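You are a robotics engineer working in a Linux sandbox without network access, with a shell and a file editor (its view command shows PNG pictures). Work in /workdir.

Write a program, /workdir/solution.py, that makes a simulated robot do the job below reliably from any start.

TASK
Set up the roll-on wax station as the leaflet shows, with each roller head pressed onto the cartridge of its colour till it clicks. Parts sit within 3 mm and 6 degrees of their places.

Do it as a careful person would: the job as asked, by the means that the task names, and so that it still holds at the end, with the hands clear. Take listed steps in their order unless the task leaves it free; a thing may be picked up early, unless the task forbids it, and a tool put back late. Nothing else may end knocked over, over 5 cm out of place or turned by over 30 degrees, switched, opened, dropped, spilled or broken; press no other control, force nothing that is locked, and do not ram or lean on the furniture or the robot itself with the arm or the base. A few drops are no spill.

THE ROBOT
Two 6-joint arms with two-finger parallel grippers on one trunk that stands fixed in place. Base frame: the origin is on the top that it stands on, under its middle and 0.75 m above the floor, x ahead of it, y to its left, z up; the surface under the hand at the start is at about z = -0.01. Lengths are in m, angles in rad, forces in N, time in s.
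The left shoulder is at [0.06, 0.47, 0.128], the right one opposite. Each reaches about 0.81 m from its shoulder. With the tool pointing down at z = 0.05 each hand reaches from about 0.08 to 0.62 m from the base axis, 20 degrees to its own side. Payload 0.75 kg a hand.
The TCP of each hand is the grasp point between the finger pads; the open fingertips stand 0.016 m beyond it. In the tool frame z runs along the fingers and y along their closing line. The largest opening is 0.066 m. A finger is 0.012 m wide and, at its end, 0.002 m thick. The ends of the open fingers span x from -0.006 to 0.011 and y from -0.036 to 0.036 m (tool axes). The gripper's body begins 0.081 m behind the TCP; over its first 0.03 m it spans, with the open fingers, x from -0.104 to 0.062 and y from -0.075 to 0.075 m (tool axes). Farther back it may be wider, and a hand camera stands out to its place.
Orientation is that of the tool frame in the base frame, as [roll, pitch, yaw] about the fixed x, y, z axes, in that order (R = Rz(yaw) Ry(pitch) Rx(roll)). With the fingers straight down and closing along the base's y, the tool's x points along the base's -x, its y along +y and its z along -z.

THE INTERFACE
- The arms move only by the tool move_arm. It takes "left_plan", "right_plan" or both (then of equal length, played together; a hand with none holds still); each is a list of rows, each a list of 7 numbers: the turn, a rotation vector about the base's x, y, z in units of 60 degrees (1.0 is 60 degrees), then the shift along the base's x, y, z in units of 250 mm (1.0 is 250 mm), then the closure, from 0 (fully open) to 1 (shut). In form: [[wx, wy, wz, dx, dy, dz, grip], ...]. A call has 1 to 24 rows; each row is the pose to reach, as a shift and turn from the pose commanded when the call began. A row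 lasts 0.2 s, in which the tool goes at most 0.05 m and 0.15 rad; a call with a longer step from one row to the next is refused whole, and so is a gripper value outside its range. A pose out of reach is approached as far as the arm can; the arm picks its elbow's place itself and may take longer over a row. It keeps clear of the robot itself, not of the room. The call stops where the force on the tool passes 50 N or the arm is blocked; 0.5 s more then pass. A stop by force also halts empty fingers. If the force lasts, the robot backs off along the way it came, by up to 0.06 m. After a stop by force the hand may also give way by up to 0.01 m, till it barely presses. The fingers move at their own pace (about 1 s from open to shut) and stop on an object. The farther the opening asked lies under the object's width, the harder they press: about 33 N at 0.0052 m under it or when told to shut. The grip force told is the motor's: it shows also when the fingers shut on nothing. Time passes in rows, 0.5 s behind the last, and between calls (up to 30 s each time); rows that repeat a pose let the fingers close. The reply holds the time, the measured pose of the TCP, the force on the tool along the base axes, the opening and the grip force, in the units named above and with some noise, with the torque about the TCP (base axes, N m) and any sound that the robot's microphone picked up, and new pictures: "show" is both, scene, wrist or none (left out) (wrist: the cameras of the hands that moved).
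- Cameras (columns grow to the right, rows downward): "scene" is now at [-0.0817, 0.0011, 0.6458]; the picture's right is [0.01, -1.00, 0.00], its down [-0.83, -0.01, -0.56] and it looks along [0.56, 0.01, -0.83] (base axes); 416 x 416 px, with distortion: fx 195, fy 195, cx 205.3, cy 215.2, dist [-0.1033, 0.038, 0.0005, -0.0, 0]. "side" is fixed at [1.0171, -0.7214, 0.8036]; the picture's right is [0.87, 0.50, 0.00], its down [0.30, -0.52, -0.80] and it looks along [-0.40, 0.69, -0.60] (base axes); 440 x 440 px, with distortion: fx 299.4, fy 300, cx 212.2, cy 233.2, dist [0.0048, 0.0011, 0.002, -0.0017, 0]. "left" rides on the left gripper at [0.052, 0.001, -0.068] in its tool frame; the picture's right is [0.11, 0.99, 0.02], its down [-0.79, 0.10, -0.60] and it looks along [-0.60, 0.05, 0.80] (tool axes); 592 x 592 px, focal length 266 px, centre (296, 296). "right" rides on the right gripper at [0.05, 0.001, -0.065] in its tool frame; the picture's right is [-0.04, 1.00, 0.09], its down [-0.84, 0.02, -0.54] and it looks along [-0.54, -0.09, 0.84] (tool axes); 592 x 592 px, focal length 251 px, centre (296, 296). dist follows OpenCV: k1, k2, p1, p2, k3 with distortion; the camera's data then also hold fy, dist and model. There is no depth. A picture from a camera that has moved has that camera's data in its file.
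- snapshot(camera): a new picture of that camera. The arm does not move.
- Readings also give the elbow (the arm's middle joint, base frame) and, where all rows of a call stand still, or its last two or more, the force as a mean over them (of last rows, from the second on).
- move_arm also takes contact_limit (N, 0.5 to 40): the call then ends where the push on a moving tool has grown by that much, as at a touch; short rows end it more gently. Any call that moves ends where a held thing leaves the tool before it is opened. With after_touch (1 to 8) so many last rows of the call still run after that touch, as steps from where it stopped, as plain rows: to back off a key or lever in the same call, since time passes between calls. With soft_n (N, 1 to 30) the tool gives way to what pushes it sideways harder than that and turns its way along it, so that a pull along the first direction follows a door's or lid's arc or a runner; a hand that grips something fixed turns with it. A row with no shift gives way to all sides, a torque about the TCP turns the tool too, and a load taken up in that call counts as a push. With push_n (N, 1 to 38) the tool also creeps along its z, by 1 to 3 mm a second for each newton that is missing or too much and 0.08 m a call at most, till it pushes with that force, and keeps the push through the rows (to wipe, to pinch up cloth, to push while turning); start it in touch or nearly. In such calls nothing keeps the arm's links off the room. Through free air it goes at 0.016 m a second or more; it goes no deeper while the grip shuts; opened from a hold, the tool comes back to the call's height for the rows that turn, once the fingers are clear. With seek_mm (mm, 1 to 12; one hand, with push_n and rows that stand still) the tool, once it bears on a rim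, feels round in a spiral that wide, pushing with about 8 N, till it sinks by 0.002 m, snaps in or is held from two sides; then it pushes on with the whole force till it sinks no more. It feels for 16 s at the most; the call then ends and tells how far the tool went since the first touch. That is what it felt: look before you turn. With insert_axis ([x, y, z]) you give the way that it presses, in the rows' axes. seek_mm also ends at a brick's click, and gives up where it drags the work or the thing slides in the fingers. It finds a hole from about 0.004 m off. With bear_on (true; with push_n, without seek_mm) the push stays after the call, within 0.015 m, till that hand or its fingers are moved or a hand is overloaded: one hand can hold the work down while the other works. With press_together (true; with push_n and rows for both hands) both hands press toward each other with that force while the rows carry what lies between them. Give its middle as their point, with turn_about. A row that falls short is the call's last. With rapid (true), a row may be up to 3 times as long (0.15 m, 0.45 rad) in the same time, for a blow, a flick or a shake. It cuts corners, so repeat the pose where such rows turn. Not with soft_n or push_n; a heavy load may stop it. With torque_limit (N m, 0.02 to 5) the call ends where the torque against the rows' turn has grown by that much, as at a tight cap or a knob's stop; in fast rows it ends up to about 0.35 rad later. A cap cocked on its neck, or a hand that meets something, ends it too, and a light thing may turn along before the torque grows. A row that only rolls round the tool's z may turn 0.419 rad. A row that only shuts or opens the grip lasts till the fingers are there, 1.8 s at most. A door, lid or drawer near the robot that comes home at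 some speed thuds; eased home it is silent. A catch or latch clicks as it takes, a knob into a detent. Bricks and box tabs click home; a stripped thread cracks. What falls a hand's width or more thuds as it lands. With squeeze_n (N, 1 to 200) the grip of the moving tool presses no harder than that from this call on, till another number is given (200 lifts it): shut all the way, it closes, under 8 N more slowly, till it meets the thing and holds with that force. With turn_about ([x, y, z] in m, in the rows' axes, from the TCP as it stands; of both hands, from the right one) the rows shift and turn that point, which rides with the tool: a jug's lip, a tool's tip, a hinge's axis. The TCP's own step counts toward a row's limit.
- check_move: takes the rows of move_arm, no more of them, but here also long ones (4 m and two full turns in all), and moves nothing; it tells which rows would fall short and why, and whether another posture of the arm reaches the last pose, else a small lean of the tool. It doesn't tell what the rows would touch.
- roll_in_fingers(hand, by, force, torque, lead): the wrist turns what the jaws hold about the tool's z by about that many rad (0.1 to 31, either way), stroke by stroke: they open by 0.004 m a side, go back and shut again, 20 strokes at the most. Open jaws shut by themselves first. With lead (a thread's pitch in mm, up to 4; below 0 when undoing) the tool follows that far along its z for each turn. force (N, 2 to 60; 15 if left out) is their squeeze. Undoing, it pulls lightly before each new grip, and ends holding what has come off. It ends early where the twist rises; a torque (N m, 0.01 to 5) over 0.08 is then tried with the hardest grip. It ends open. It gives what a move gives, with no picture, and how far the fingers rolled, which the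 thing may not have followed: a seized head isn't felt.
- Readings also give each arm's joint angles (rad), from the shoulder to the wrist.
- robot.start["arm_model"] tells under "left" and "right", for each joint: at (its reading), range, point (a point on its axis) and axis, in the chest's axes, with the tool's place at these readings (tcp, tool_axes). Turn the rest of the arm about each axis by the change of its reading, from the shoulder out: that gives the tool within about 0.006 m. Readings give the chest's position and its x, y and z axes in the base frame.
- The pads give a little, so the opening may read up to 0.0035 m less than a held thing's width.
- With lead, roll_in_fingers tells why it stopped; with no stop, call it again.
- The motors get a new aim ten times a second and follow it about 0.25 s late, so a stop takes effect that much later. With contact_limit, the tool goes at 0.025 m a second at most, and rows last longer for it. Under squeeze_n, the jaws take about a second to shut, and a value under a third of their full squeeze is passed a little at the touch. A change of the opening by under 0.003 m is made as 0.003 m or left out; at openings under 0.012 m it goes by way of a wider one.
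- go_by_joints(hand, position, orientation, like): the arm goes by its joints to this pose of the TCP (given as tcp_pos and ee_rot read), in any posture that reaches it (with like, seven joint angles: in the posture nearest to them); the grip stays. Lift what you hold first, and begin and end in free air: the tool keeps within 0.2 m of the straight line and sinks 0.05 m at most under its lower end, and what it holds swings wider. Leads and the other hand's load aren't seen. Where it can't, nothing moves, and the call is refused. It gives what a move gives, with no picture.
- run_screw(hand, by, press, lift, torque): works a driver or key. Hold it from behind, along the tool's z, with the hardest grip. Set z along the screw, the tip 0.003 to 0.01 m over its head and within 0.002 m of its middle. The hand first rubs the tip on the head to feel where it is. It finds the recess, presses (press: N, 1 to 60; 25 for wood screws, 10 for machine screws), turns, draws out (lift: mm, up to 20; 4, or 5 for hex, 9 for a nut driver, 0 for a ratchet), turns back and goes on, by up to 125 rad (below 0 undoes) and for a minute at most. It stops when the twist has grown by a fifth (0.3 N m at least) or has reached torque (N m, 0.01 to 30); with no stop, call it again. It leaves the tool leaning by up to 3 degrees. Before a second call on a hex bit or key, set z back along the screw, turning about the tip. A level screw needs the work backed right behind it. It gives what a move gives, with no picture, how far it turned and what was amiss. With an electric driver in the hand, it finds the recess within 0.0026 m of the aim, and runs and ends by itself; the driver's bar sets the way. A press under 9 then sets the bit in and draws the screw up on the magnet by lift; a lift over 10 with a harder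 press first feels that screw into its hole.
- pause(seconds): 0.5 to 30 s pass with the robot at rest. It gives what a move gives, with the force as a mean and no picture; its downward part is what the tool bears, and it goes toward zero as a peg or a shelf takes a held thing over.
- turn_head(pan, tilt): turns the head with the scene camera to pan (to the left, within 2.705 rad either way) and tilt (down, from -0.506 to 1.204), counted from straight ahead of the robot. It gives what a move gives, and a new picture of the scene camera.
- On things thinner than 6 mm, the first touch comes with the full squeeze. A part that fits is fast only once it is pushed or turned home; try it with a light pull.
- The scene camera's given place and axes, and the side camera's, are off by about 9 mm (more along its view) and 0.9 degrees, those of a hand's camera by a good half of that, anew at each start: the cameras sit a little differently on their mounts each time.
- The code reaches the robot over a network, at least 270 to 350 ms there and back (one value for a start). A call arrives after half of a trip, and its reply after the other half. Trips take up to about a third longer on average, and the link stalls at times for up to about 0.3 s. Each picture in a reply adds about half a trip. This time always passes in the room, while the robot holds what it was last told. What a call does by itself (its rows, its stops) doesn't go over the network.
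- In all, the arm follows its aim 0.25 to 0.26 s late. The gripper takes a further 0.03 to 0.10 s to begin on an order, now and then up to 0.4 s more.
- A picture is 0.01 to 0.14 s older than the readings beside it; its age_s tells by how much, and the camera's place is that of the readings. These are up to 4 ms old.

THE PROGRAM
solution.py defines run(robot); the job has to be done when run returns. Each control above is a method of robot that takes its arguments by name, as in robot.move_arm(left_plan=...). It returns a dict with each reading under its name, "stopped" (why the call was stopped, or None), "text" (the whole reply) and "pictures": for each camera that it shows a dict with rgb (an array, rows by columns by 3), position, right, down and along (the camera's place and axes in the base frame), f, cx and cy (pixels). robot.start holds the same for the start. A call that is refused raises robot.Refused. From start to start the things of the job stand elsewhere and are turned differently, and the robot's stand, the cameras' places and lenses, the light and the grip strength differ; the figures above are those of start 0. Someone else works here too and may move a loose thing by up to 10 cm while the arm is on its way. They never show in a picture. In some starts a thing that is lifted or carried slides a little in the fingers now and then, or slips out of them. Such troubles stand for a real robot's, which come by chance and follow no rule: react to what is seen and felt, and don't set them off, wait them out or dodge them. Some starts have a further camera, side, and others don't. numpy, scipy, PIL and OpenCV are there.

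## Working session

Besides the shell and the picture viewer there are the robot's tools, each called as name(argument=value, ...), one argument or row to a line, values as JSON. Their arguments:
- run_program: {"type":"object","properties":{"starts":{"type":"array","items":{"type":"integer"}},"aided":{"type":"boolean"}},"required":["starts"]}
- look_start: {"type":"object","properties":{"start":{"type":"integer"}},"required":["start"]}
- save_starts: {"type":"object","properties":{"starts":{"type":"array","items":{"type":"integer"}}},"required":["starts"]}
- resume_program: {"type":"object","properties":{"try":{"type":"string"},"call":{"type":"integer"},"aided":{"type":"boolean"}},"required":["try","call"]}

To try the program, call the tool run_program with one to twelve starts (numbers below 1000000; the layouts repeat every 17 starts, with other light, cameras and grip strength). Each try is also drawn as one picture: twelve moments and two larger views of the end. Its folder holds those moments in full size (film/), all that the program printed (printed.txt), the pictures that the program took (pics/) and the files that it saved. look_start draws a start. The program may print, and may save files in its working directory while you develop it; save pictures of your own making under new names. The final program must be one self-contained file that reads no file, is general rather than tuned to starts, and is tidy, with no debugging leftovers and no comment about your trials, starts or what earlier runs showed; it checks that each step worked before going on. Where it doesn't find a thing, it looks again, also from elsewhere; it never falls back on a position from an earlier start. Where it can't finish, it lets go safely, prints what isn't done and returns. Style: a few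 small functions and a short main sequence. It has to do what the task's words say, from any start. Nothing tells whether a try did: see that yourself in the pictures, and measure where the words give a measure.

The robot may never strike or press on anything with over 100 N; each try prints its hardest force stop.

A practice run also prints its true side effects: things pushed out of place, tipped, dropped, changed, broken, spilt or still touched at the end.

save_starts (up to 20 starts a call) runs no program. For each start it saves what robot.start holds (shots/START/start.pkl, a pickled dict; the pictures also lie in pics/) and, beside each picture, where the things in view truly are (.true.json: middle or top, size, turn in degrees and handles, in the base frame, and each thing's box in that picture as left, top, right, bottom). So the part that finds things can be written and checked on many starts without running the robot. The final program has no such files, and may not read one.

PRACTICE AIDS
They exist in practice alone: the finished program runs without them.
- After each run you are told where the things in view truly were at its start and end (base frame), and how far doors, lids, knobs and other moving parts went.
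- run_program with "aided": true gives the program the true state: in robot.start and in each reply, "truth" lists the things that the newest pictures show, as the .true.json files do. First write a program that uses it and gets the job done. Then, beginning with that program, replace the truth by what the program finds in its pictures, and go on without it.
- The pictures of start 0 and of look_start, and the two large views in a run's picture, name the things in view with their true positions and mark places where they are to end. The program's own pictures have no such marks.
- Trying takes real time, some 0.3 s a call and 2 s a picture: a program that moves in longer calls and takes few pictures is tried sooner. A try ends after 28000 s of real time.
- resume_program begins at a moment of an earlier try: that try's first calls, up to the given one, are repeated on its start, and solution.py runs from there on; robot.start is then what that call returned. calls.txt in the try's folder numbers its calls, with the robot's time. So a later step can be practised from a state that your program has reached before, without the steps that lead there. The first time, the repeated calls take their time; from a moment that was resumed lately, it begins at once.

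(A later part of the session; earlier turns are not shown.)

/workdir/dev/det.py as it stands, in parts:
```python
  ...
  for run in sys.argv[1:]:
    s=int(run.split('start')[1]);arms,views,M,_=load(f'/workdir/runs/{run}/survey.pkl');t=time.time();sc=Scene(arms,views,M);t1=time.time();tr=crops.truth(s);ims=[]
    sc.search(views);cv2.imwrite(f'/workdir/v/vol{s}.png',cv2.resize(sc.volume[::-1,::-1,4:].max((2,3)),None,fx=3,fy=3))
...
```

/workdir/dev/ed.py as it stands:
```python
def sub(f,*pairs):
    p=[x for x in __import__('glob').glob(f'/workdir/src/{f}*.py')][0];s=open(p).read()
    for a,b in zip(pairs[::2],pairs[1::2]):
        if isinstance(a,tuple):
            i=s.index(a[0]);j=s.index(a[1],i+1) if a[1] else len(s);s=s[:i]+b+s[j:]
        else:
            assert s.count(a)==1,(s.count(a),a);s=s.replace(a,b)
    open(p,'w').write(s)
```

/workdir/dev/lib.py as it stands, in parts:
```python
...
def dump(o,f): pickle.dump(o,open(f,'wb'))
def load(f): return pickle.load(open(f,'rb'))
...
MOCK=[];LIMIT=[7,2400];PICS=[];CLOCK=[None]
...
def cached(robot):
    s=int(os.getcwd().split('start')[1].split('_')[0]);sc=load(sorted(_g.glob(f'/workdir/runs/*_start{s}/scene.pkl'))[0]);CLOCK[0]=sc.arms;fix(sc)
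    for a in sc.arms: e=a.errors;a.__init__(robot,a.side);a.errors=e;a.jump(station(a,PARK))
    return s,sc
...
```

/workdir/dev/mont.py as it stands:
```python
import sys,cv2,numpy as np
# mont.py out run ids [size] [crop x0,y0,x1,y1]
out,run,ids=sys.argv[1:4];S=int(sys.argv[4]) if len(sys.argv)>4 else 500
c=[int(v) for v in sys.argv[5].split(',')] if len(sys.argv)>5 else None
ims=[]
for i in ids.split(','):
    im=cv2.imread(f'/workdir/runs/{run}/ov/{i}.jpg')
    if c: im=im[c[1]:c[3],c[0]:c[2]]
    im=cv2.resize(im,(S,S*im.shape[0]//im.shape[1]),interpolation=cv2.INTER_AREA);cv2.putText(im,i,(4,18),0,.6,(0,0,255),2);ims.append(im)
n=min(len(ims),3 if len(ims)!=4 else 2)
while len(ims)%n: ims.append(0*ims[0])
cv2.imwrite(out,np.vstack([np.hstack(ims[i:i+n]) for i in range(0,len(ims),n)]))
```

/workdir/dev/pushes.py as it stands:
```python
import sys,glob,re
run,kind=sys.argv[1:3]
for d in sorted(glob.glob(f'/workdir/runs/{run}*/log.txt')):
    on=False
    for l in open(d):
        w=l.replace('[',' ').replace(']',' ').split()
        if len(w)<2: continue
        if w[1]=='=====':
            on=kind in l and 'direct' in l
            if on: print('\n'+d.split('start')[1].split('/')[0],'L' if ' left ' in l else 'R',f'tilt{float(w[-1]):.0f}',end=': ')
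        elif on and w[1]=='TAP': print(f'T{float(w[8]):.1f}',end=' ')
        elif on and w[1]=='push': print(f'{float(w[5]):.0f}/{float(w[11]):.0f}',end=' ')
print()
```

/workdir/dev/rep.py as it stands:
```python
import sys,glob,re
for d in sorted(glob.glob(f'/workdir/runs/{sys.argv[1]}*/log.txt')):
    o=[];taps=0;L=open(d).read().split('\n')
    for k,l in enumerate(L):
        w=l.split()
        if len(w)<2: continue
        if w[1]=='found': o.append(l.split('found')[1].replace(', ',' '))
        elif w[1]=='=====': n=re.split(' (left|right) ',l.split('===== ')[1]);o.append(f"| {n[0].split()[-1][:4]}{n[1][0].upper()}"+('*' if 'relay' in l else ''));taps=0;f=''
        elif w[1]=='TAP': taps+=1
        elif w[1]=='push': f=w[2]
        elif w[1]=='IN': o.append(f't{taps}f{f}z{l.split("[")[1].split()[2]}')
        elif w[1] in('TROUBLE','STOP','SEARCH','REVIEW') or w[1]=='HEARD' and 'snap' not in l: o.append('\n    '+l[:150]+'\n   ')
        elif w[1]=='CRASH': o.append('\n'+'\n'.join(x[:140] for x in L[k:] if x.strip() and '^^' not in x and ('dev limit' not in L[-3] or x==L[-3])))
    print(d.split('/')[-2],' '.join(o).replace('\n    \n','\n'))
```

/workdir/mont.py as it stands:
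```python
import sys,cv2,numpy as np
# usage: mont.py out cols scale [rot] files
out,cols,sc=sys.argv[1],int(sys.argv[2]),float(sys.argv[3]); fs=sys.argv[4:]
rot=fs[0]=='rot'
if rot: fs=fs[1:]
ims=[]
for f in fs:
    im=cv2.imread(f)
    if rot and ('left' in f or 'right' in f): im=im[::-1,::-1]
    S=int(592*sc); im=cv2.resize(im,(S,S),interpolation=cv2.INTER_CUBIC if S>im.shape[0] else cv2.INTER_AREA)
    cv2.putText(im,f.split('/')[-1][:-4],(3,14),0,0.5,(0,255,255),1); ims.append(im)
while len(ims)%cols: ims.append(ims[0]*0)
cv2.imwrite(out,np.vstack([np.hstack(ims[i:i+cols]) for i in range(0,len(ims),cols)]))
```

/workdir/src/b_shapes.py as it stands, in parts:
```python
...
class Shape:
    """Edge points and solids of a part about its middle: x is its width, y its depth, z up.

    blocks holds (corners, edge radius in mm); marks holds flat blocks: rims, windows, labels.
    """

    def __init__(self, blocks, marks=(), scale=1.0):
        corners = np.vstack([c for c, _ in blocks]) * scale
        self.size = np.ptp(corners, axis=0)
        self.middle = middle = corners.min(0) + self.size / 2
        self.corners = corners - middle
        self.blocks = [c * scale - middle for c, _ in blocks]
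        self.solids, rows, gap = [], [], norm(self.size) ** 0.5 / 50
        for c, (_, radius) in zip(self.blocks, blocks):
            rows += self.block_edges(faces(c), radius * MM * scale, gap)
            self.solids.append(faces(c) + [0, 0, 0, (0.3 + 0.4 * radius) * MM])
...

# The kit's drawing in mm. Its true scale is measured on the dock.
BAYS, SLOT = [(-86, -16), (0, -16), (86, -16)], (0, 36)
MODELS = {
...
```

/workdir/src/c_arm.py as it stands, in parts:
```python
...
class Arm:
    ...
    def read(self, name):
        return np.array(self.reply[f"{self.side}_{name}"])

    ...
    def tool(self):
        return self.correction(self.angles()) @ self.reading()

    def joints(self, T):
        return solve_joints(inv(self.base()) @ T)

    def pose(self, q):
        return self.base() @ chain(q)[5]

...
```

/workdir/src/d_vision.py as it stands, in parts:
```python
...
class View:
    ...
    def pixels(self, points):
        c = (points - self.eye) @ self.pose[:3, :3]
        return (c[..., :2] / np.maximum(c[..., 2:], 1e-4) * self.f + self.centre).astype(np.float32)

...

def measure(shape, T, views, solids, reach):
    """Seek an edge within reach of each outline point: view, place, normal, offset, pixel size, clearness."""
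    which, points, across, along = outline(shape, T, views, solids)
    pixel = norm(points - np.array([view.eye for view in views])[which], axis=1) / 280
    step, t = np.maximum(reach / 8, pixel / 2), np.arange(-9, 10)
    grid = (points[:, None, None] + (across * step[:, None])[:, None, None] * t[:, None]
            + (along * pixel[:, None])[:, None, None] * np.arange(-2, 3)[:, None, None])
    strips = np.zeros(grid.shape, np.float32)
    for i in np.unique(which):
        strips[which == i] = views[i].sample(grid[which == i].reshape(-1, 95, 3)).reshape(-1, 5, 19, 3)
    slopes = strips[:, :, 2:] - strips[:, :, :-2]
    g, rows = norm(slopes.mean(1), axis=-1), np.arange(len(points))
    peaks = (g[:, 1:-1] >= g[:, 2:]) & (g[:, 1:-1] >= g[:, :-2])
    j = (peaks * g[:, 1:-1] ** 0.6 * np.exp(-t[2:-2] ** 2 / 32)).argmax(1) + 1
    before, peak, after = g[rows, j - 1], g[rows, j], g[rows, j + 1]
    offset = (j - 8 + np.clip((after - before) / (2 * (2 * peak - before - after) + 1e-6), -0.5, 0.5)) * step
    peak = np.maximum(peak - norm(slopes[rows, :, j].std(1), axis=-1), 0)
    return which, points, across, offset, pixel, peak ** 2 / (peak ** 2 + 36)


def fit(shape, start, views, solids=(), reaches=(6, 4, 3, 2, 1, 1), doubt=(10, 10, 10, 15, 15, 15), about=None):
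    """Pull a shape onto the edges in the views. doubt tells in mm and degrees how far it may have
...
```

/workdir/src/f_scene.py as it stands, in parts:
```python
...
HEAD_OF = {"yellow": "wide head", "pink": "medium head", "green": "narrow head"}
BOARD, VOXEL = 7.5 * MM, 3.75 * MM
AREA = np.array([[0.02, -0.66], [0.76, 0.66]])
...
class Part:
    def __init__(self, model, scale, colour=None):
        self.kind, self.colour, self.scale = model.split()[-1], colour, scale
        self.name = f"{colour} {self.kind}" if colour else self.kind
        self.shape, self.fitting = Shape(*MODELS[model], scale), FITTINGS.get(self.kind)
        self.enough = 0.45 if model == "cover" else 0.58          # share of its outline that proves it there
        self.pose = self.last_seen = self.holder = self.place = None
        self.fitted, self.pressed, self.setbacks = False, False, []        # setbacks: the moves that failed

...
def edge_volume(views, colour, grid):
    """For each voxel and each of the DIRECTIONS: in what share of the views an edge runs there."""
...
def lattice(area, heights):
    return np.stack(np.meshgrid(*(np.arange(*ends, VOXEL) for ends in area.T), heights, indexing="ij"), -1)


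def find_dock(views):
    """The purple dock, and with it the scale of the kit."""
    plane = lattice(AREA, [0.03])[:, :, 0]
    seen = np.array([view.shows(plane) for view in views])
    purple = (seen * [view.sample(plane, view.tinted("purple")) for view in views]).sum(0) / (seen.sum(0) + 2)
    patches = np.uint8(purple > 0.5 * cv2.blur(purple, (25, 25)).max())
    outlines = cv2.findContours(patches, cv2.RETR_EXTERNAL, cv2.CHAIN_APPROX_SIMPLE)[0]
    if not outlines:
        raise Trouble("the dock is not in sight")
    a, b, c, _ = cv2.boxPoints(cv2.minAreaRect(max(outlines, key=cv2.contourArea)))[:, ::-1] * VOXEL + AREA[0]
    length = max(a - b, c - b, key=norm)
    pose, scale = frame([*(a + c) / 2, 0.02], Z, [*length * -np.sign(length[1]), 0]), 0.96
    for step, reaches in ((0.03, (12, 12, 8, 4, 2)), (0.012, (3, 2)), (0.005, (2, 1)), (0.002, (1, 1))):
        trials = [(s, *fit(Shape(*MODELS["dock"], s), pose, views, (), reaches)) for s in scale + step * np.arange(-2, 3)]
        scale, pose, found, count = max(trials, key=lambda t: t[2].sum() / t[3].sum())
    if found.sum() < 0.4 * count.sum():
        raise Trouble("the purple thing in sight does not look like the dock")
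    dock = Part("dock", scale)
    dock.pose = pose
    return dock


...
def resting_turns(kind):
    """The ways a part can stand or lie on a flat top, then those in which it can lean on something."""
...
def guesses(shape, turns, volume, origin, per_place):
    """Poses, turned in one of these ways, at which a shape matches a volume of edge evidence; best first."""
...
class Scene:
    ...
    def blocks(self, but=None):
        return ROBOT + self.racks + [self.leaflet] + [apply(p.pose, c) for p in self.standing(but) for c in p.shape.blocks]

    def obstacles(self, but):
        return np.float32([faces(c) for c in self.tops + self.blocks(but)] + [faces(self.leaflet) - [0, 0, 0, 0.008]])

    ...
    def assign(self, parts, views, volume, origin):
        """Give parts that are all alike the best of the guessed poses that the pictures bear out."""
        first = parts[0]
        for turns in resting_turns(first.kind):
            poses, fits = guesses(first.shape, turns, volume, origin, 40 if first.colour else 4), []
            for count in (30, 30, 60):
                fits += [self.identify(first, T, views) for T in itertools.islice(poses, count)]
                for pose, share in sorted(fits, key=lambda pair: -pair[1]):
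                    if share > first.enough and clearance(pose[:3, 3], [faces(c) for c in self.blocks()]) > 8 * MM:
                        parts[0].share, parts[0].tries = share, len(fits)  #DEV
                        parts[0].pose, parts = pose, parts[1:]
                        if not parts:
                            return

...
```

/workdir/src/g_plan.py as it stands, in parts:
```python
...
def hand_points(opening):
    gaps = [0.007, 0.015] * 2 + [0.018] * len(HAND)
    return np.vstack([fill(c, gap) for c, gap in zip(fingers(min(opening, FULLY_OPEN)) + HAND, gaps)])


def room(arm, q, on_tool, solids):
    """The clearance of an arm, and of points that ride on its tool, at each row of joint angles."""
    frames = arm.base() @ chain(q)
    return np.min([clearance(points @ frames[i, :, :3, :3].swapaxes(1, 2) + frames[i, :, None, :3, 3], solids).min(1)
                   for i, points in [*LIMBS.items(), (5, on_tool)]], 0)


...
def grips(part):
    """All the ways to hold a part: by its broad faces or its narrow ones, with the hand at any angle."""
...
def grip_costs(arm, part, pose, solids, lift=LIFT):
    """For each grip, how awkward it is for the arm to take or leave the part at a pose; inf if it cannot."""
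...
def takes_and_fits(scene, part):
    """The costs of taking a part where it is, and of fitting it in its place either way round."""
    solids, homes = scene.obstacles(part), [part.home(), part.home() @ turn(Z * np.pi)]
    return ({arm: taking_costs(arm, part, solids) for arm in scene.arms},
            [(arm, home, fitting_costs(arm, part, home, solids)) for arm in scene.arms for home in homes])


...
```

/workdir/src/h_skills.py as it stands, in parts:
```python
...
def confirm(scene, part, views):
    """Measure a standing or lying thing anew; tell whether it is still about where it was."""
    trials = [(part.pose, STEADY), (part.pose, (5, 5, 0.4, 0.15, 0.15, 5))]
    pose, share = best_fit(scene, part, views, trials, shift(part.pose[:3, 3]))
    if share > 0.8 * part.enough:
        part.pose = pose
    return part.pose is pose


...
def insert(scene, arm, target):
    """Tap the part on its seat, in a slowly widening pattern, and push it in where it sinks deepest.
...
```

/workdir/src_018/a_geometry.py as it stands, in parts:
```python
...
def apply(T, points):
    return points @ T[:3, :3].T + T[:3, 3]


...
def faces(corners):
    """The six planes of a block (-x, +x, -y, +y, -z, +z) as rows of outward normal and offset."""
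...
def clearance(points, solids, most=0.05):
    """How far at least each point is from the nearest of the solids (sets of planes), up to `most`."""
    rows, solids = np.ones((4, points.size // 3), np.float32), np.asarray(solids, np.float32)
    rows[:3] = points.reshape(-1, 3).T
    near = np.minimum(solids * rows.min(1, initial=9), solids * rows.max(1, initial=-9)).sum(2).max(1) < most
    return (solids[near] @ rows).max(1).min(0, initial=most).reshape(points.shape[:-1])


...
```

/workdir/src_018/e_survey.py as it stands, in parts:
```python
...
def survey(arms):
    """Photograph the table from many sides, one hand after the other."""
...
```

```bash
cd /workdir; python3 - <<'E'
import sys;sys.path.insert(0,'dev')
from ed import sub
sub('b_','(74, 40), 200, 8)','(74, 40), 12, 8)','(34, 15), 200, 5)','(34, 15), 18, 5)')
E
python3 dev/rep.py 019_start15;python3 dev/rep.py 019_start2; python3 dev/pushes.py 019 cover; awk '/===== green cartridge/{f=1} f' runs/019_start24/log.txt | cut -c1-170 | head -14
```

```text
019_start15  [87 80 84 70 88 78 86 86 82 72 67 60 56] | cartL t2f7z0.45 | warmR t1f11z0.65 | warmL t2f11z0.28 | warmL t1f11z0.45 | cartR t2f28z0.35 | cartR t2f35z0.46 | cartR t1f38z0.92 | headR t3f27z0.59 | headR* | headR* | headR t3f23z1.2 | headR t3f27z0.59 | coveR t1f5z0.28 | coveL t1f5z0.28 | coveL t4f5z0.09
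019_start21  [82 74 79 70 87 71 83 82 79 80 68 65 55] | cartL t1f8z0.01 | warmR t1f7z0.57 | warmL t1f7z0.39 | warmL 
    405 HEARD stopped in row 16 (left hand): the held thing left the tool; the commanded pose is now the measured one
    405 STOP stopped in row 16 (left hand): the held thing left the tool; the commanded pose is now the measured one [-1.1 2.5 -1.5] 0.0
    406 TROUBLE warmer the left arm stopped: stopped in row 16 (left hand): the held thing left the tool; the commanded pose is now the measured one
    461 SEARCH NEAR warmer [0.32 0.09 0.13] (array([0.33, 0.19, 0.04]), array([-1, -0.01, -0]), 84)
    | warmL* | warmL t1f7z0.5 | cartR t1f17z0.66 | cartR t2f40z0.53 | cartR t1f27z0.41 | headR t3f19z1.1 | headR t3f15z0.92 | headR 
    1110 TROUBLE green head it is no longer where it was seen
    1165 SEARCH NEAR green head [0.31 -0.38 0.02] (array([0.38, -0.31, 0.02]), array([0, 0.03, 1]), 74)
    | headR* | headR t3f19z0.84 | coveL t1f5z-0.15 | coveR* | coveR 
    1561 TROUBLE cover it is no longer where it was seen
    1608 SEARCH NEAR cover [0.29 -0.28 0.03] (array([0.29, -0.28, 0.03]), array([-0, -0.01, 1]), 48)
    | coveR 
    1648 TROUBLE cover it is no longer where it was seen
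    1707 SEARCH NEAR cover [0.29 -0.28 0.03] (array([0.29, -0.28, 0.03]), array([0.01, 0.01, 1]), 47)
    | coveR 
    1744 TROUBLE cover it is no longer where it was seen
    1805 SEARCH NEAR cover [0.29 -0.28 0.03] (array([0.29, -0.28, 0.03]), array([0.01, 0, 1]), 48)
    | coveR 
    1845 TROUBLE cover it is no longer where it was seen
    1896 SEARCH NEAR cover [0.29 -0.28 0.03] False
    | coveL* | coveL t2f5z0.13 
    2050 TROUBLE cover it is not in sight
    2057 SEARCH TABLE
    | coveR* | coveL t1f5z0.73
019_start24  [75 77 77 75 86 75 89 88 81 87 69 61 56] | cartL t1f8z0.1 | warmL t1f11z0.42 | warmL t1f11z0.63 | warmL 
    392 HEARD stopped in row 7 (left hand): the held thing left the tool; the commanded pose is now the measured one
    392 STOP stopped in row 7 (left hand): the held thing left the tool; the commanded pose is now the measured one [0.5 0 -0.6] 0.0
    394 TROUBLE warmer the left arm stopped: stopped in row 7 (left hand): the held thing left the tool; the commanded pose is now the measured one
    456 SEARCH NEAR warmer [0.51 0.05 0.1] (array([0.51, 0.05, 0.05]), array([-0, 0, 1]), 85)
    | warmL t1f11z0.42 | cartR t1f33z0.59 | cartR t1f15z0.72 | cartR 
    743 HEARD heard: thud stopped in row 8 (right hand): the held thing left the tool; the commanded pose is now the measured one
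    743 STOP stopped in row 8 (right hand): the held thing left the tool; the commanded pose is now the measured one [1.6 -0.2 1.4] 0.0
    744 TROUBLE green cartridge the right arm stopped: stopped in row 8 (right hand): the held thing left the tool; the commanded pose is now the measured
    807 SEARCH NEAR green cartridge [0.42 -0.19 0.2] (array([0.53, -0.17, 0.02]), array([-1, -0.02, 0]), 74)
    807 TROUBLE green cartridge neither hand can get at it
    816 TROUBLE green cartridge neither hand can get at it
    821 TROUBLE green cartridge neither hand can get at it
    827 TROUBLE green cartridge neither hand can get at it
    833 TROUBLE green cartridge neither hand can get at it
RuntimeError: dev limit ('TROUBLE', 'green cartridge', Trouble('neither hand can get at it'))

15 R tilt12: T-7.0 15/1 4/2 -0/10 -0/12 -0/12 
15 L tilt30: T-4.2 16/3 2/2 -0/5 -0/8 -0/8 
15 L tilt12: T2.0 T1.8 T1.5 T-1.6 19/2 8/2 -0/10 -0/10 -0/9 
21 L tilt36: T-4.2 15/2 1/2 -1/9 -1/8 -1/8 
21 R tilt12: 
21 R tilt24: 
21 R tilt12: 
21 R tilt24: 
21 L tilt18: T-3.1 T-4.2 19/2 10/2 0/7 0/10 0/10 
21 L tilt12: T-7.2 18/2 8/1 1/10 1/8 1/9 
710 ===== green cartridge right direct cost 2.3 width 0.024 tilt [5.9 6.1]
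728   fit green cartridge [-0.08 0.38 -0.06 -0.04 -0.04 0.46] 0.85 0.85 [57] #48
728   fit green cartridge [0.12 0.08 -0.29 -0.01 -0.03 0.19] 0.87 0.87 [53 57] #49
735 at grip [-1.2 1.5 -1.0 -0.09 0.15 0.24]
737 gripped 0.0229 0.0236 21.2 [-0.23 1.6 -1.2 -0.03 -0.09 0.23]
740   fit green cartridge [-0.02 0.09 -0.06 0.53 -0.04 0.02] 0.82 0.82 [37] #50
743 HEARD heard: thud stopped in row 8 (right hand): the held thing left the tool; the commanded pose is now the measured one
743 STOP stopped in row 8 (right hand): the held thing left the tool; the commanded pose is now the measured one [1.6 -0.2 1.4] 0.0
744 TROUBLE green cartridge the right arm stopped: stopped in row 8 (right hand): the held thing left the tool; the commanded pose is now the measured one
807 SEARCH NEAR green cartridge [0.42 -0.19 0.2] (array([0.53, -0.17, 0.02]), array([-1, -0.02, 0]), 74)
807 TROUBLE green cartridge neither hand can get at it
816 TROUBLE green cartridge neither hand can get at it
821 TROUBLE green cartridge neither hand can get at it
827 TROUBLE green cartridge neither hand can get at it
```

View /workdir/runs/019_start24/film.png

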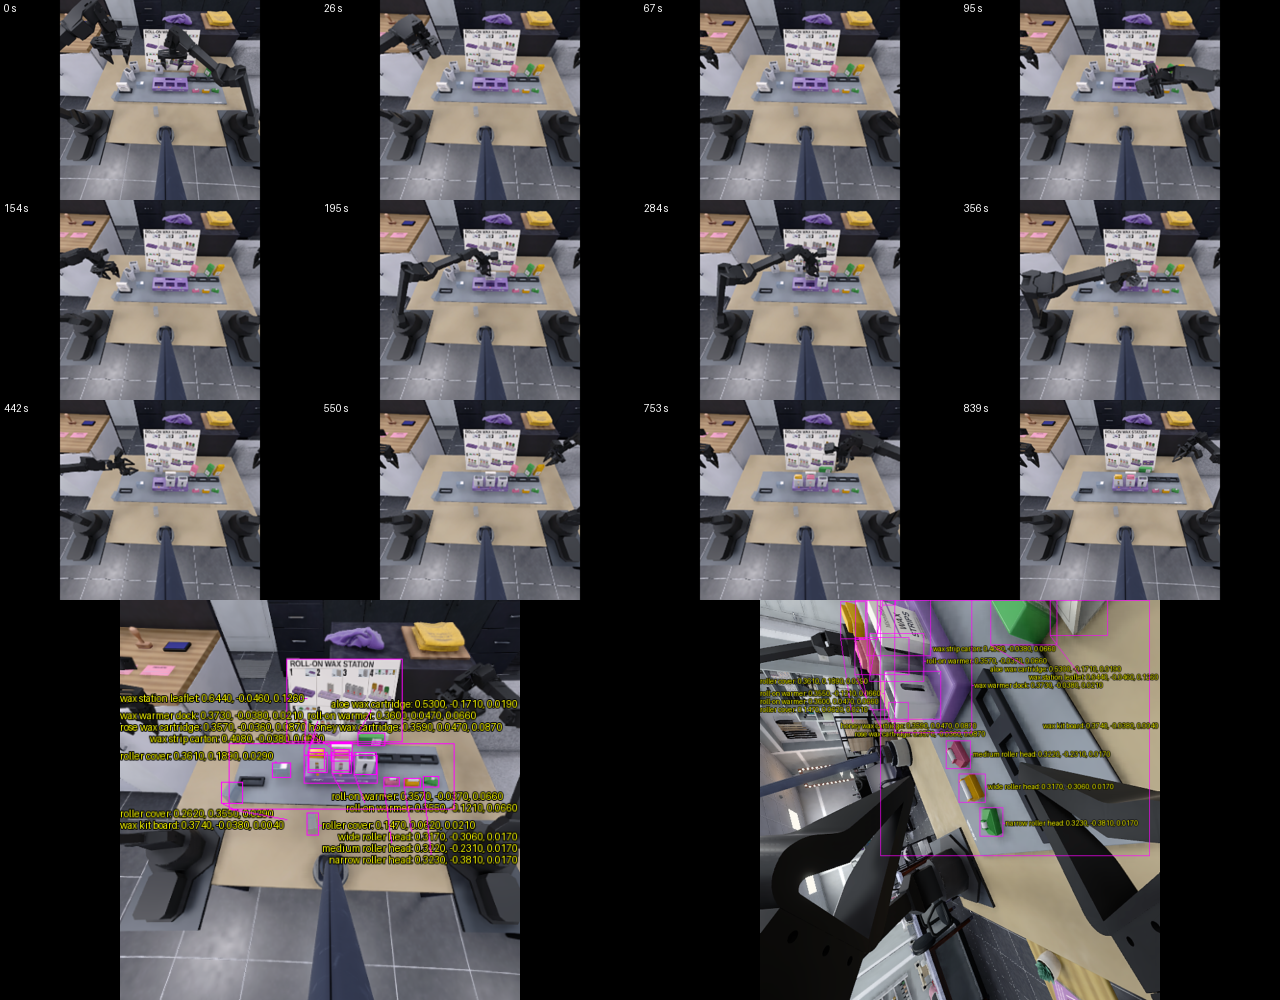

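```bash
cd /workdir/dev; export OMP_NUM_THREADS=1; ls ../runs/019_start24/st | tail -7; cat > /tmp/t.py <<'E'
import sys;sys.path.insert(0,'/workdir/dev')
import lib;from lib import *
sc,steps=load(sorted(lib._g.glob('/workdir/runs/019_start24/st/81*'))[0]);Arm.cramped=lambda *a:False
p=[p for p in sc.parts if p.name=='green cartridge'][0];print(p.pose,sc.leaflet)
t,f=takes_and_fits(sc,p)
for a in t: print(a.side,np.isfinite(t[a]).sum(),t[a].min(), np.isfinite(grip_costs(a,p,p.pose,sc.obstacles(p)[:2])).sum())
print([(a.side,np.isfinite(c).sum()) for a,_,c in f])
a=sc.arms[1];S=sc.obstacles(p)
for i in np.flatnonzero(np.isfinite(grip_costs(a,p,p.pose,S[:2]))):
    g=grips(p)[i];T=p.pose@g.tool;q=a.joints(T)[None]
    gaps=np.array([room(a,q,hand_points(g.width+SLACK),S[k:k+1])[0] for k in range(len(S))])
    print(i,T[:3,2],T[:3,3],gaps.argmin(),len(S),gaps.min(),t[a][i])
E
python3 /tmp/t.py
```

```text
710.0.pkl
751.7.pkl
815.5.pkl
821.4.pkl
827.2.pkl
833.1.pkl
839.1.pkl
[[ 0.02 -1.    0.05  0.53]
 [ 0.    0.05  1.   -0.17]
 [-1.   -0.02  0.    0.02]
 [ 0.    0.    0.    1.  ]] [[ 0.54  0.18 -0.01]
 [ 0.71  0.18  0.27]
 [ 0.87  0.18 -0.01]
 [ 0.72  0.18  0.27]
 [ 0.53 -0.26 -0.01]
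 [ 0.69 -0.27  0.27]
 [ 0.86 -0.27 -0.01]
 [ 0.7  -0.27  0.27]]
left 0 inf 0
right 0 inf 35
[('left', np.int64(0)), ('left', np.int64(0)), ('right', np.int64(23)), ('right', np.int64(23))]
2 [ 0.04  0.59 -0.81] [ 0.53 -0.14  0.03] 36 37 -0.023060381 inf
3 [ 0.04  0.5  -0.86] [ 0.53 -0.14  0.03] 36 37 -0.019449025 inf
4 [ 0.04  0.41 -0.91] [ 0.53 -0.14  0.03] 36 37 -0.016230583 inf
5 [ 0.03  0.31 -0.95] [ 0.53 -0.13  0.03] 36 37 -0.014551282 inf
6 [ 0.03  0.21 -0.98] [ 0.53 -0.13  0.03] 36 37 -0.014348477 inf
7 [ 0.02  0.11 -0.99] [ 0.53 -0.13  0.03] 36 37 -0.01410538 inf
8 [ 0.02  0.   -1.  ] [ 0.53 -0.13  0.03] 36 37 -0.013985425 inf
91 [ 0.02  0.   -1.  ] [ 0.53 -0.13  0.03] 36 37 -0.013985425 inf
92 [ 0.02  0.11 -0.99] [ 0.53 -0.14  0.03] 36 37 -0.014051229 inf
93 [ 0.03  0.21 -0.98] [ 0.53 -0.14  0.03] 36 37 -0.0142407715 inf
94 [ 0.03  0.31 -0.95] [ 0.53 -0.14  0.03] 36 37 -0.015163243 inf
95 [ 0.04  0.41 -0.91] [ 0.53 -0.14  0.03] 36 37 -0.018568873 inf
96 [ 0.04  0.5  -0.86] [ 0.53 -0.14  0.02] 36 37 -0.022377133 inf
97 [ 0.04  0.59 -0.81] [ 0.53 -0.14  0.02] 36 37 -0.0265463 inf
98 [ 0.05  0.67 -0.74] [ 0.53 -0.15  0.02] 36 37 -0.031030715 inf
342 [ 0.05  0.81 -0.59] [ 0.53 -0.19  0.02] 36 37 -0.017293513 inf
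343 [ 0.05  0.74 -0.67] [ 0.53 -0.19  0.03] 36 37 -0.019725233 inf
344 [ 0.05  0.67 -0.74] [ 0.53 -0.19  0.03] 36 37 -0.021451682 inf
345 [ 0.04  0.59 -0.81] [ 0.53 -0.18  0.03] 36 37 -0.018113494 inf
346 [ 0.04  0.5  -0.86] [ 0.53 -0.18  0.03] 36 37 -0.018730074 inf
347 [ 0.04  0.41 -0.91] [ 0.53 -0.18  0.03] 36 37 -0.015511662 inf
348 [ 0.03  0.31 -0.95] [ 0.53 -0.18  0.03] 36 37 -0.013832331 inf
349 [ 0.03  0.21 -0.98] [ 0.53 -0.18  0.03] 36 37 -0.013629526 inf
350 [ 0.02  0.11 -0.99] [ 0.53 -0.18  0.03] 36 37 -0.013386428 inf
351 [ 0.02  0.   -1.  ] [ 0.53 -0.17  0.03] 36 37 -0.013266534 inf
352 [ 0.01 -0.1  -0.99] [ 0.53 -0.17  0.03] 36 37 -0.013492107 inf
440 [ 0.01 -0.1  -0.99] [ 0.53 -0.18  0.03] 36 37 -0.013546288 inf
441 [ 0.02  0.   -1.  ] [ 0.53 -0.18  0.03] 36 37 -0.013266534 inf
442 [ 0.02  0.11 -0.99] [ 0.53 -0.18  0.03] 36 37 -0.013332278 inf
443 [ 0.03  0.21 -0.98] [ 0.53 -0.18  0.03] 36 37 -0.013521761 inf
444 [ 0.03  0.31 -0.95] [ 0.53 -0.18  0.03] 36 37 -0.014444321 inf
445 [ 0.04  0.41 -0.91] [ 0.53 -0.19  0.03] 36 37 -0.017849922 inf
446 [ 0.04  0.5  -0.86] [ 0.53 -0.19  0.02] 36 37 -0.018103153 inf
447 [ 0.04  0.59 -0.81] [ 0.53 -0.19  0.02] 36 37 -0.018901944 inf
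448 [ 0.05  0.67 -0.74] [ 0.53 -0.19  0.02] 36 37 -0.020602793 inf
```

```bash
cd /workdir; awk '$1>1440' runs/019_start21/log.txt | grep -v "push\|dock\|track" | cut -c1-150 | head -32
```

```text
1487   fit cover [-0.41 -0.19 0.01 -0 0.01 0.01] 0.65 0.65 [58] #138
1487   fit cover [0 0.22 -0.12 -0.02 0.03 -0.02] 0.67 0.67 [38 58] #139
1496 at grip [0.23 0.66 0.41 0.41 -0.01 0.02]
1498 gripped 0.0563 0.0566 32.7 [-0.3 1.8 0.71 0.59 0.06 0.03]
1501   fit cover [0.24 -0.1 0.05 -0.02 0.02 -0.01] 0.61 0.61 [30] #140
1509   fit cover [-0.23 0.17 -0.35 -0.05 0.13 0.08] 0.60 0.60 [27] #141
1513   fit cover [-0.01 0.01 -0.13 -0.02 -0.01 0.02] 0.67 0.67 [27] #142
1515 put down [1.1 -0.09 1.2 0.16 -0.31 -0.09] [-0.4 -1.1 7.1]
1521 ===== cover right direct cost 1.6 width 0.029 tilt [12.4 11.9]
1561   fit cover [0.71 -0.02 0.1 0.01 0.01 0.04] 0.28 0.28 [53] #143
1561 TROUBLE cover it is no longer where it was seen
1608 SEARCH NEAR cover [0.29 -0.28 0.03] (array([0.29, -0.28, 0.03]), array([-0, -0.01, 1]), 48)
1608 ===== cover right direct cost 3.4 width 0.029 tilt [24.3 23.8]
1648   fit cover [0.27 0.08 0.09 0 0.01 -0.01] 0.32 0.32 [49] #144
1648 TROUBLE cover it is no longer where it was seen
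1707 SEARCH NEAR cover [0.29 -0.28 0.03] (array([0.29, -0.28, 0.03]), array([0.01, 0.01, 1]), 47)
1707 ===== cover right direct cost 1.6 width 0.029 tilt [12.5 11.9]
1744   fit cover [0.17 0.01 -0.05 0.01 0 -0.16] 0.33 0.33 [53] #145
1744 TROUBLE cover it is no longer where it was seen
1805 SEARCH NEAR cover [0.29 -0.28 0.03] (array([0.29, -0.28, 0.03]), array([0.01, 0, 1]), 48)
1805 ===== cover right direct cost 3.4 width 0.029 tilt [24.3 23.8]
1845   fit cover [0.6 0.12 0.09 -0 -0 0.29] 0.35 0.35 [49] #146
1845 TROUBLE cover it is no longer where it was seen
1896 SEARCH NEAR cover [0.29 -0.28 0.03] False
1896 ===== cover left relay [0.35 0.27] lean 1 cost 9.0 width 0.057 tilt [6.8 5.7]
1958   fit cover [-0.04 -0.6 -0.09 -0.01 0.01 -0.02] 0.69 0.69 [52] #147
1958   fit cover [0.18 -0.1 -0.28 -0.01 -0 -0.09] 0.64 0.64 [72 55] #148
1962 at grip [0.29 -0.35 0.32 0.05 -0.17 -0.34]
1964 gripped 0.0563 0.0566 33.2 [0.5 -0.27 0.22 0.05 -0.17 -0.23]
1967   fit cover [-0.05 0.19 -0.07 0.01 -0.05 -0.08] 0.64 0.64 [42] #149
1971   fit cover [0.16 0.15 0.18 0.02 -0.47 -0.08] 0.54 0.54 [49] #150
1974   fit cover [0.03 0.08 -0.06 0.01 -0.04 -0.02] 0.56 0.56 [48] #151
```

```bash
cd /workdir; python3 dev/mont.py /tmp/a.png 019_start21 143,144,147 520 300,200,900,800; cat > /tmp/t.py <<'E'
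import sys;sys.path.insert(0,'/workdir/dev')
import lib;from lib import *
sc,views=load('/workdir/runs/019_start24/near_807.pkl')
ims=[]
for v in views[:6]:
    im=np.ascontiguousarray(v.rgb[...,::-1]);c=sc.leaflet
    for i,j in itertools.combinations(range(8),2):
        if np.abs(SIGNS[i]-SIGNS[j]).sum()==2:
            P=np.linspace(c[i],c[j],60);P=P[(P-v.eye)@v.pose[:3,2]>0.02]
            for a in v.pixels(P): cv2.circle(im,tuple(np.clip(a,-9,999).astype(int)),1,(0,0,255),-1)
    ims.append(cv2.resize(im,(500,500)))
cv2.imwrite('/tmp/b.png',np.vstack([np.hstack(ims[:3]),np.hstack(ims[3:])]))
E
python3 /tmp/t.py
```

```text
(no output)
```

View /tmp/a.png

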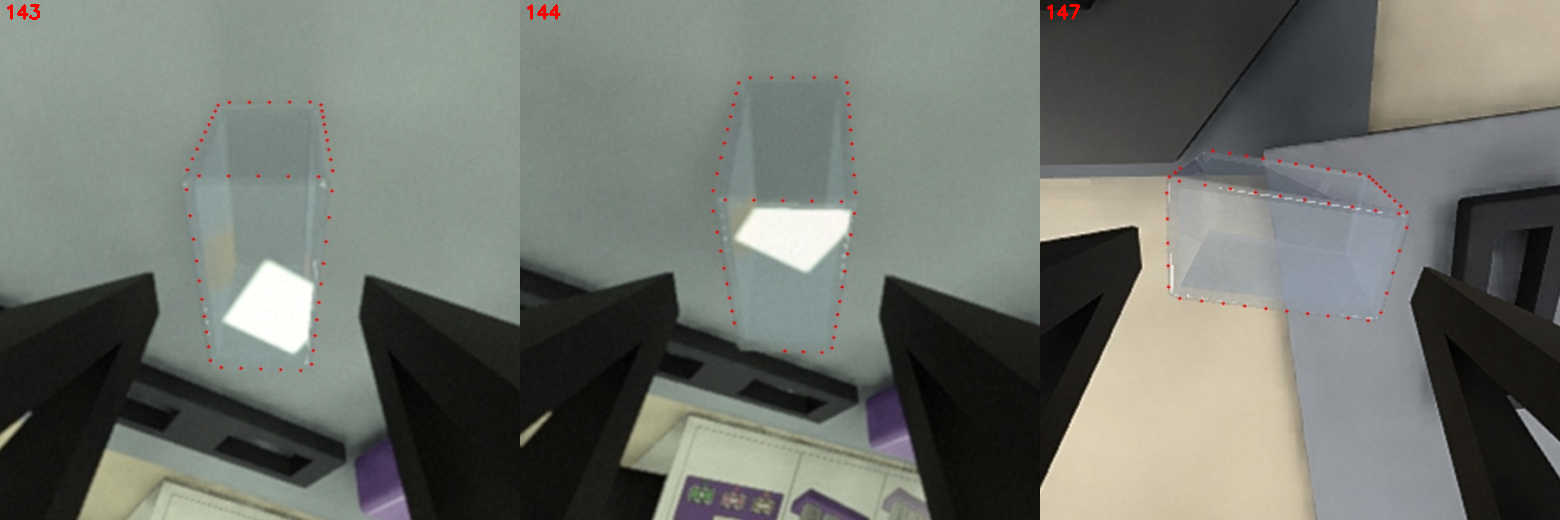

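View /tmp/b.png

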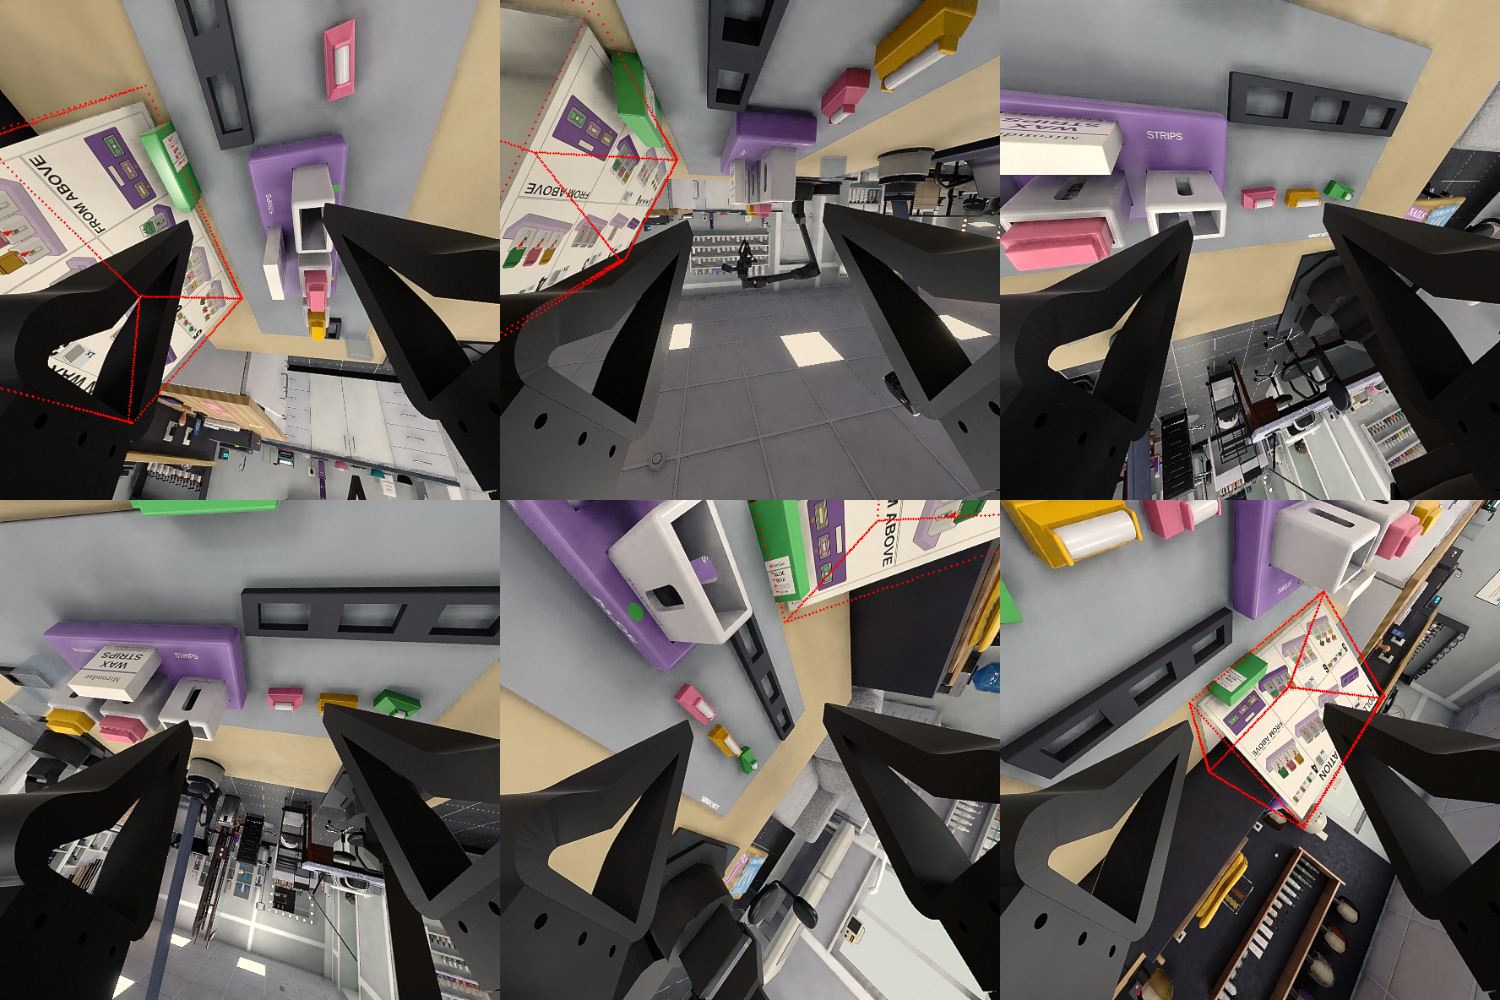

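```bash
cd /workdir/dev; export OMP_NUM_THREADS=1; cat > mkneg.py <<'E'
import lib;from lib import *
MOCK.append(1)
out=[]
for d in sorted(lib._g.glob('/workdir/runs/018_*'))+sorted(lib._g.glob('/workdir/runs/019_start21/near_1[678]*'))[:4]:
    if d.endswith('pkl'): sc,views=load(d);area=np.array([[.07,-.5],[.51,-.06]])
    else: sc=load(d+'/scene.pkl');views=load(d+'/survey.pkl')[1];area=AREA
    covers=[p for p in sc.parts if p.kind=='cover'];true=[p.pose for p in covers]
    if d.endswith('pkl'):
        s2=load('/workdir/runs/019_start21/st/'+[f for f in sorted(os.listdir('/workdir/runs/019_start21/st')) if f.startswith('152')][0])[0]
        T=[p.pose for p in s2.parts if p.kind=='cover' and abs(p.pose[1,3]+.28)<.02][0];true=[T]
        [p for p in covers if p.pose is None][0].pose=T
    grid=lattice(area,sc.table[2,3]+VOXEL*np.arange(33));vol=edge_volume(views,None,grid);lit=vol.max(3)>10
    vol[lit]*=np.hstack([clearance(s,[faces(c) for c in sc.blocks()],5*MM)>4*MM for s in np.array_split(grid[lit],20)])[:,None]
    neg=[T for turns in resting_turns('cover') for T in itertools.islice(guesses(covers[0].shape,turns,vol,grid[0,0,0],4),30)]
    out.append((d,true,neg));print(d,len(neg),flush=True)
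dump(out,'/tmp/neg.pkl')
E
python3 mkneg.py | tail -3
cat > evneg.py <<'E'
import lib;from lib import *
MOCK.append(1)
src=open('/workdir/src/d_vision.py').read();src=src[src.index('def measure'):src.index('def fit')]
V={'base':src,'c16':src.replace('+ 36','+ 16'),'c9':src.replace('+ 36','+ 9'),'c4':src.replace('+ 36','+ 4')}
for d,true,neg in load('/tmp/neg.pkl'):
    if d.endswith('pkl'): sc,views=load(d)
    else: sc=load(d+'/scene.pkl');views=load(d+'/survey.pkl')[1]
    p=[p for p in sc.parts if p.kind=='cover'][0];o=[];B=[faces(c) for c in sc.blocks()]+[faces(apply(T,p.shape.blocks[0])) for T in true]
    for k in sys.argv[1:]:
        exec(V[k],lib.__dict__)
        t=[sc.fit(p,T,views)[1] for T in true];n=[sc.fit(p,T,views) for T in neg];n=max(s for T,s in n if clearance(T[:3,3],B)>.008)
        o.append(f'{k} {min(t):.2f}/{n:.2f}')
    print(d[-12:],*o,flush=True)
E
python3 evneg.py base c16 c9 c4
```

```text
/workdir/runs/019_start21/near_1707.pkl 60
/workdir/runs/019_start21/near_1805.pkl 60
/workdir/runs/019_start21/near_1896.pkl 60
/018_start10 base 0.59/0.25 c16 0.67/0.29 c9 0.71/0.32 c4 0.75/0.36
/018_start13 base 0.58/0.35 c16 0.66/0.40 c9 0.70/0.43 c4 0.75/0.46
/018_start14 base 0.45/0.34 c16 0.54/0.36 c9 0.60/0.39 c4 0.66/0.42
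/018_start15 base 0.53/0.35 c16 0.61/0.38 c9 0.66/0.41 c4 0.71/0.44
/018_start16 base 0.55/0.29 c16 0.63/0.32 c9 0.68/0.34 c4 0.73/0.38
/018_start20 base 0.58/0.32 c16 0.66/0.35 c9 0.70/0.38 c4 0.74/0.41
/018_start21 base 0.54/0.33 c16 0.63/0.36 c9 0.68/0.38 c4 0.75/0.41
/018_start24 base 0.56/0.28 c16 0.65/0.31 c9 0.70/0.32 c4 0.76/0.36
ear_1608.pkl base 0.48/0.39 c16 0.58/0.43 c9 0.64/0.47 c4 0.71/0.50
ear_1707.pkl base 0.47/0.31 c16 0.57/0.34 c9 0.63/0.37 c4 0.70/0.41
ear_1805.pkl base 0.48/0.33 c16 0.59/0.36 c9 0.65/0.38 c4 0.72/0.42
ear_1896.pkl base 0.44/0.28 c16 0.54/0.33 c9 0.59/0.37 c4 0.66/0.40
```

```bash
cd /workdir/dev; export OMP_NUM_THREADS=1; python3 - <<'E'
from ed import sub
import re,glob
sub('b_','''    """Edge points and solids of a part about its middle: x is its width, y its depth, z up.

    blocks holds (corners, edge radius in mm); marks holds flat blocks: rims, windows, labels.
    """

    def __init__(self, blocks, marks=(), scale=1.0):
''','''    """Edge points and solids of a part about its middle: x is its width, y its depth, z up."""

    def __init__(self, model, scale):
        blocks, marks = MODELS[model]
        self.contrast = 2 if model == "cover" else 6        # grey levels at which an edge counts half
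''',"# The kit's drawing in mm. Its true scale is measured on the dock.\n","""# The kit's drawing in mm; its true scale is measured on the dock. Each model lists its solid blocks
# with their edge radius, then its flat marks: rims, windows, labels.
""")
sub('d_','peak ** 2 + 36','peak ** 2 + shape.contrast ** 2')
sub('f_','Shape(*MODELS[model], scale)','Shape(model, scale)','Shape(*MODELS["dock"], s)','Shape("dock", s)',
'''        self.enough = 0.45 if model == "cover" else 0.58          # share of its outline that proves it there
''','','BOARD, VOXEL =','ENOUGH = 0.58        # the share of its outline that proves a part to be there\nBOARD, VOXEL =','first.enough','ENOUGH')
p='/workdir/src/h_skills.py';s=open(p).read().replace('part.enough','ENOUGH');open(p,'w').write(s)
s=open('lib.py').read()+'''
def _ss(s,d): s.__dict__.update(d);s.__dict__.setdefault('contrast',2 if len(s.blocks)==1 and .45<s.size[1]/s.size[2]<.6 else 6)
Shape.__setstate__=_ss
''';open('lib.py','w').write(s)
E
cat > ihlist.py <<'E'
import lib;from lib import *
N={'carton':'carton','warmer':'roll-on warmer','cartridge':'cartridge','head':'roller head','cover':'cover'}
def truth(d,pose):
    t=d['truth'];t=t['things'] if isinstance(t,dict) and 'things' in t else t
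    t=[x for x in t if N[d['kind']] in x['name']]
    if not t: return np.full(3,np.nan),-1
    t=min(t,key=lambda x:norm(x['centre']-pose[:3,3]));return (t['centre']-pose[:3,3])@pose[:3,:3]/MM,t['tilt']
if __name__=='__main__':
  for r in sys.argv[1:]:
    D=[load(f) for f in sorted(lib._g.glob(f'/workdir/runs/{r}/ih/*.pkl'))]
    for i,d in enumerate(D):
        if d['where']=='grasp': print('\n',i,d['kind'][:5],end=' ');H0=d['in_hand']
        H=D[i+1]['in_hand'] if i+1<len(D) and D[i+1]['where']!='grasp' else d['in_hand']
        P=d['view'].tool@H;e,tilt=truth(d,P)
        print('%s(%.0f %.0f|%.0f)'%('t' if d['extra'] else '',e[0],e[2],tilt-np.arccos(min(P[2,2],1))/DEG),end='')
E
python3 ihlist.py 019_start15 019_start21 019_start24 | sed 's/-0/0/g'
```

```text
 0 carto t(2 1|0)(2 1|0)(2 2|0)t(2 2|1)(2 2|0)t(2 2|1)
 6 warme t(1 2|0)(1 1|0)(2 0|0)t(3 1|0)
 10 warme t(0 1|0)(0 0|0)(-2 2|0)t(-1 1|0)(-2 1|0)t(-2 1|0)
 16 warme t(0 1|0)(1 1|0)(2 1|0)t(2 1|0)
 20 cartr t(1 2|0)(2 2|-1)(2 1|-1)t(2 1|0)(2 1|0)t(2 1|0)
 26 cartr t(0 2|1)(0 2|-1)(2 1|0)t(2 1|0)(3 1|-1)t(3 1|0)
 32 cartr t(1 2|0)(1 2|0)(2 1|1)t(2 1|1)
 36 head t(2 1|0)(2 1|0)(2 1|0)t(2 0|0)(2 0|0)t(3 1|0)(2 1|0)t(2 1|0)
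 44 head t(-3 -4|6)(-3 -1|4)(-3 2|4)(-2 2|4)
 48 head t(-2 -1|0)(-2 2|-1)(2 2|-1)(2 2|0)
 52 head t(3 2|0)(2 0|0)(1 1|0)t(2 1|0)(2 1|0)t(2 1|-1)(2 1|0)t(2 1|0)
 60 head t(2 0|0)(2 1|-1)(-2 0|0)t(-2 1|0)(-2 1|0)t(-2 1|0)(-2 1|1)t(-1 1|0)
 68 cover t(1 0|0)(1 1|0)(2 1|1)t(2 1|1)
 72 cover t(-2 1|0)(-2 1|-1)(-3 2|0)t(-2 2|0)
 76 cover t(-2 1|-1)(-3 1|-1)(-2 2|1)t(-2 1|1)(-1 2|1)t(-1 2|0)(-2 1|0)t(-2 2|0)(-2 2|0)t(-2 1|0)
 0 carto t(2 -1|0)(2 -1|0)(3 -1|-1)t(3 0|0)
 4 warme t(3 -2|0)(3 -2|0)(3 -1|0)t(3 -1|0)
 8 warme t(1 -2|0)(0 -2|0)(2 -1|0)t(2 -2|-1)
 12 warme t(1 -2|0)(1 -3|0)
 14 warme t(2 3|0)(2 2|0)(2 1|0)(2 1|0)
 18 warme t(2 2|0)(2 1|0)(-3 -1|-1)t(-3 -2|-1)
 22 cartr t(3 -1|0)(2 -1|0)(-2 -1|0)t(-3 -1|-1)
 26 cartr t(2 -2|0)(1 -2|1)(-3 -2|0)t(-3 -2|-1)(-3 -1|-1)t(-3 -2|-1)
 32 cartr t(3 -2|1)(2 -2|0)(-3 -1|0)t(-3 -1|0)
 36 head t(2 -2|0)(3 -1|-1)(-2 -1|0)t(-2 -1|0)(-2 -1|0)t(-2 -2|0)(-2 -1|0)t(-2 -2|1)
 44 head t(3 -2|0)(3 -1|-1)(-2 -1|-1)t(-3 -1|0)(-2 -1|0)t(-3 -1|0)(-2 -1|0)t(-2 -1|0)
 52 head t(-2 -2|-2)(-3 -1|0)(3 0|-1)(2 0|-1)
 56 head t(2 -1|-1)(2 -1|-1)(3 -2|0)t(3 -1|0)(2 -1|0)t(2 -1|-1)(1 -1|0)t(1 -1|0)
 64 cover t(1 -1|-1)(2 -1|0)(3 -1|0)t(2 -1|1)
 68 cover t(-2 -1|0)(-2 -1|0)(-2 -2|0)(-1 -2|-1)
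 72 cover t(1 0|-1)(1 -1|0)(0 -1|0)(-1 -2|0)
 76 cover t(-2 0|-1)(-1 -1|1)(-2 -1|0)t(-2 0|0)(-3 -2|0)t(-3 -1|-1)
 82 cover t(1 -1|0)(1 0|0)(2 1|0)(2 0|0)
 86 cover t(1 0|-1)(2 0|-1)(2 -1|-1)t(2 -1|0)
 0 carto t(0 3|1)(1 2|0)(2 3|0)t(1 3|0)
 4 warme t(0 2|0)(0 1|0)(0 1|0)t(0 1|0)
 8 warme t(-1 2|0)(0 2|1)(0 2|0)t(0 1|0)
 12 warme t(0 2|0)
 13 warme t(0 2|-1)(0 2|0)(0 2|0)t(0 2|1)
 17 cartr t(0 2|1)(0 2|1)(-1 1|0)t(-1 2|0)
 21 cartr t(0 2|1)(0 1|1)(0 1|0)t(-1 2|0)
 25 cartr t(0 2|1)(0 3|0)
```

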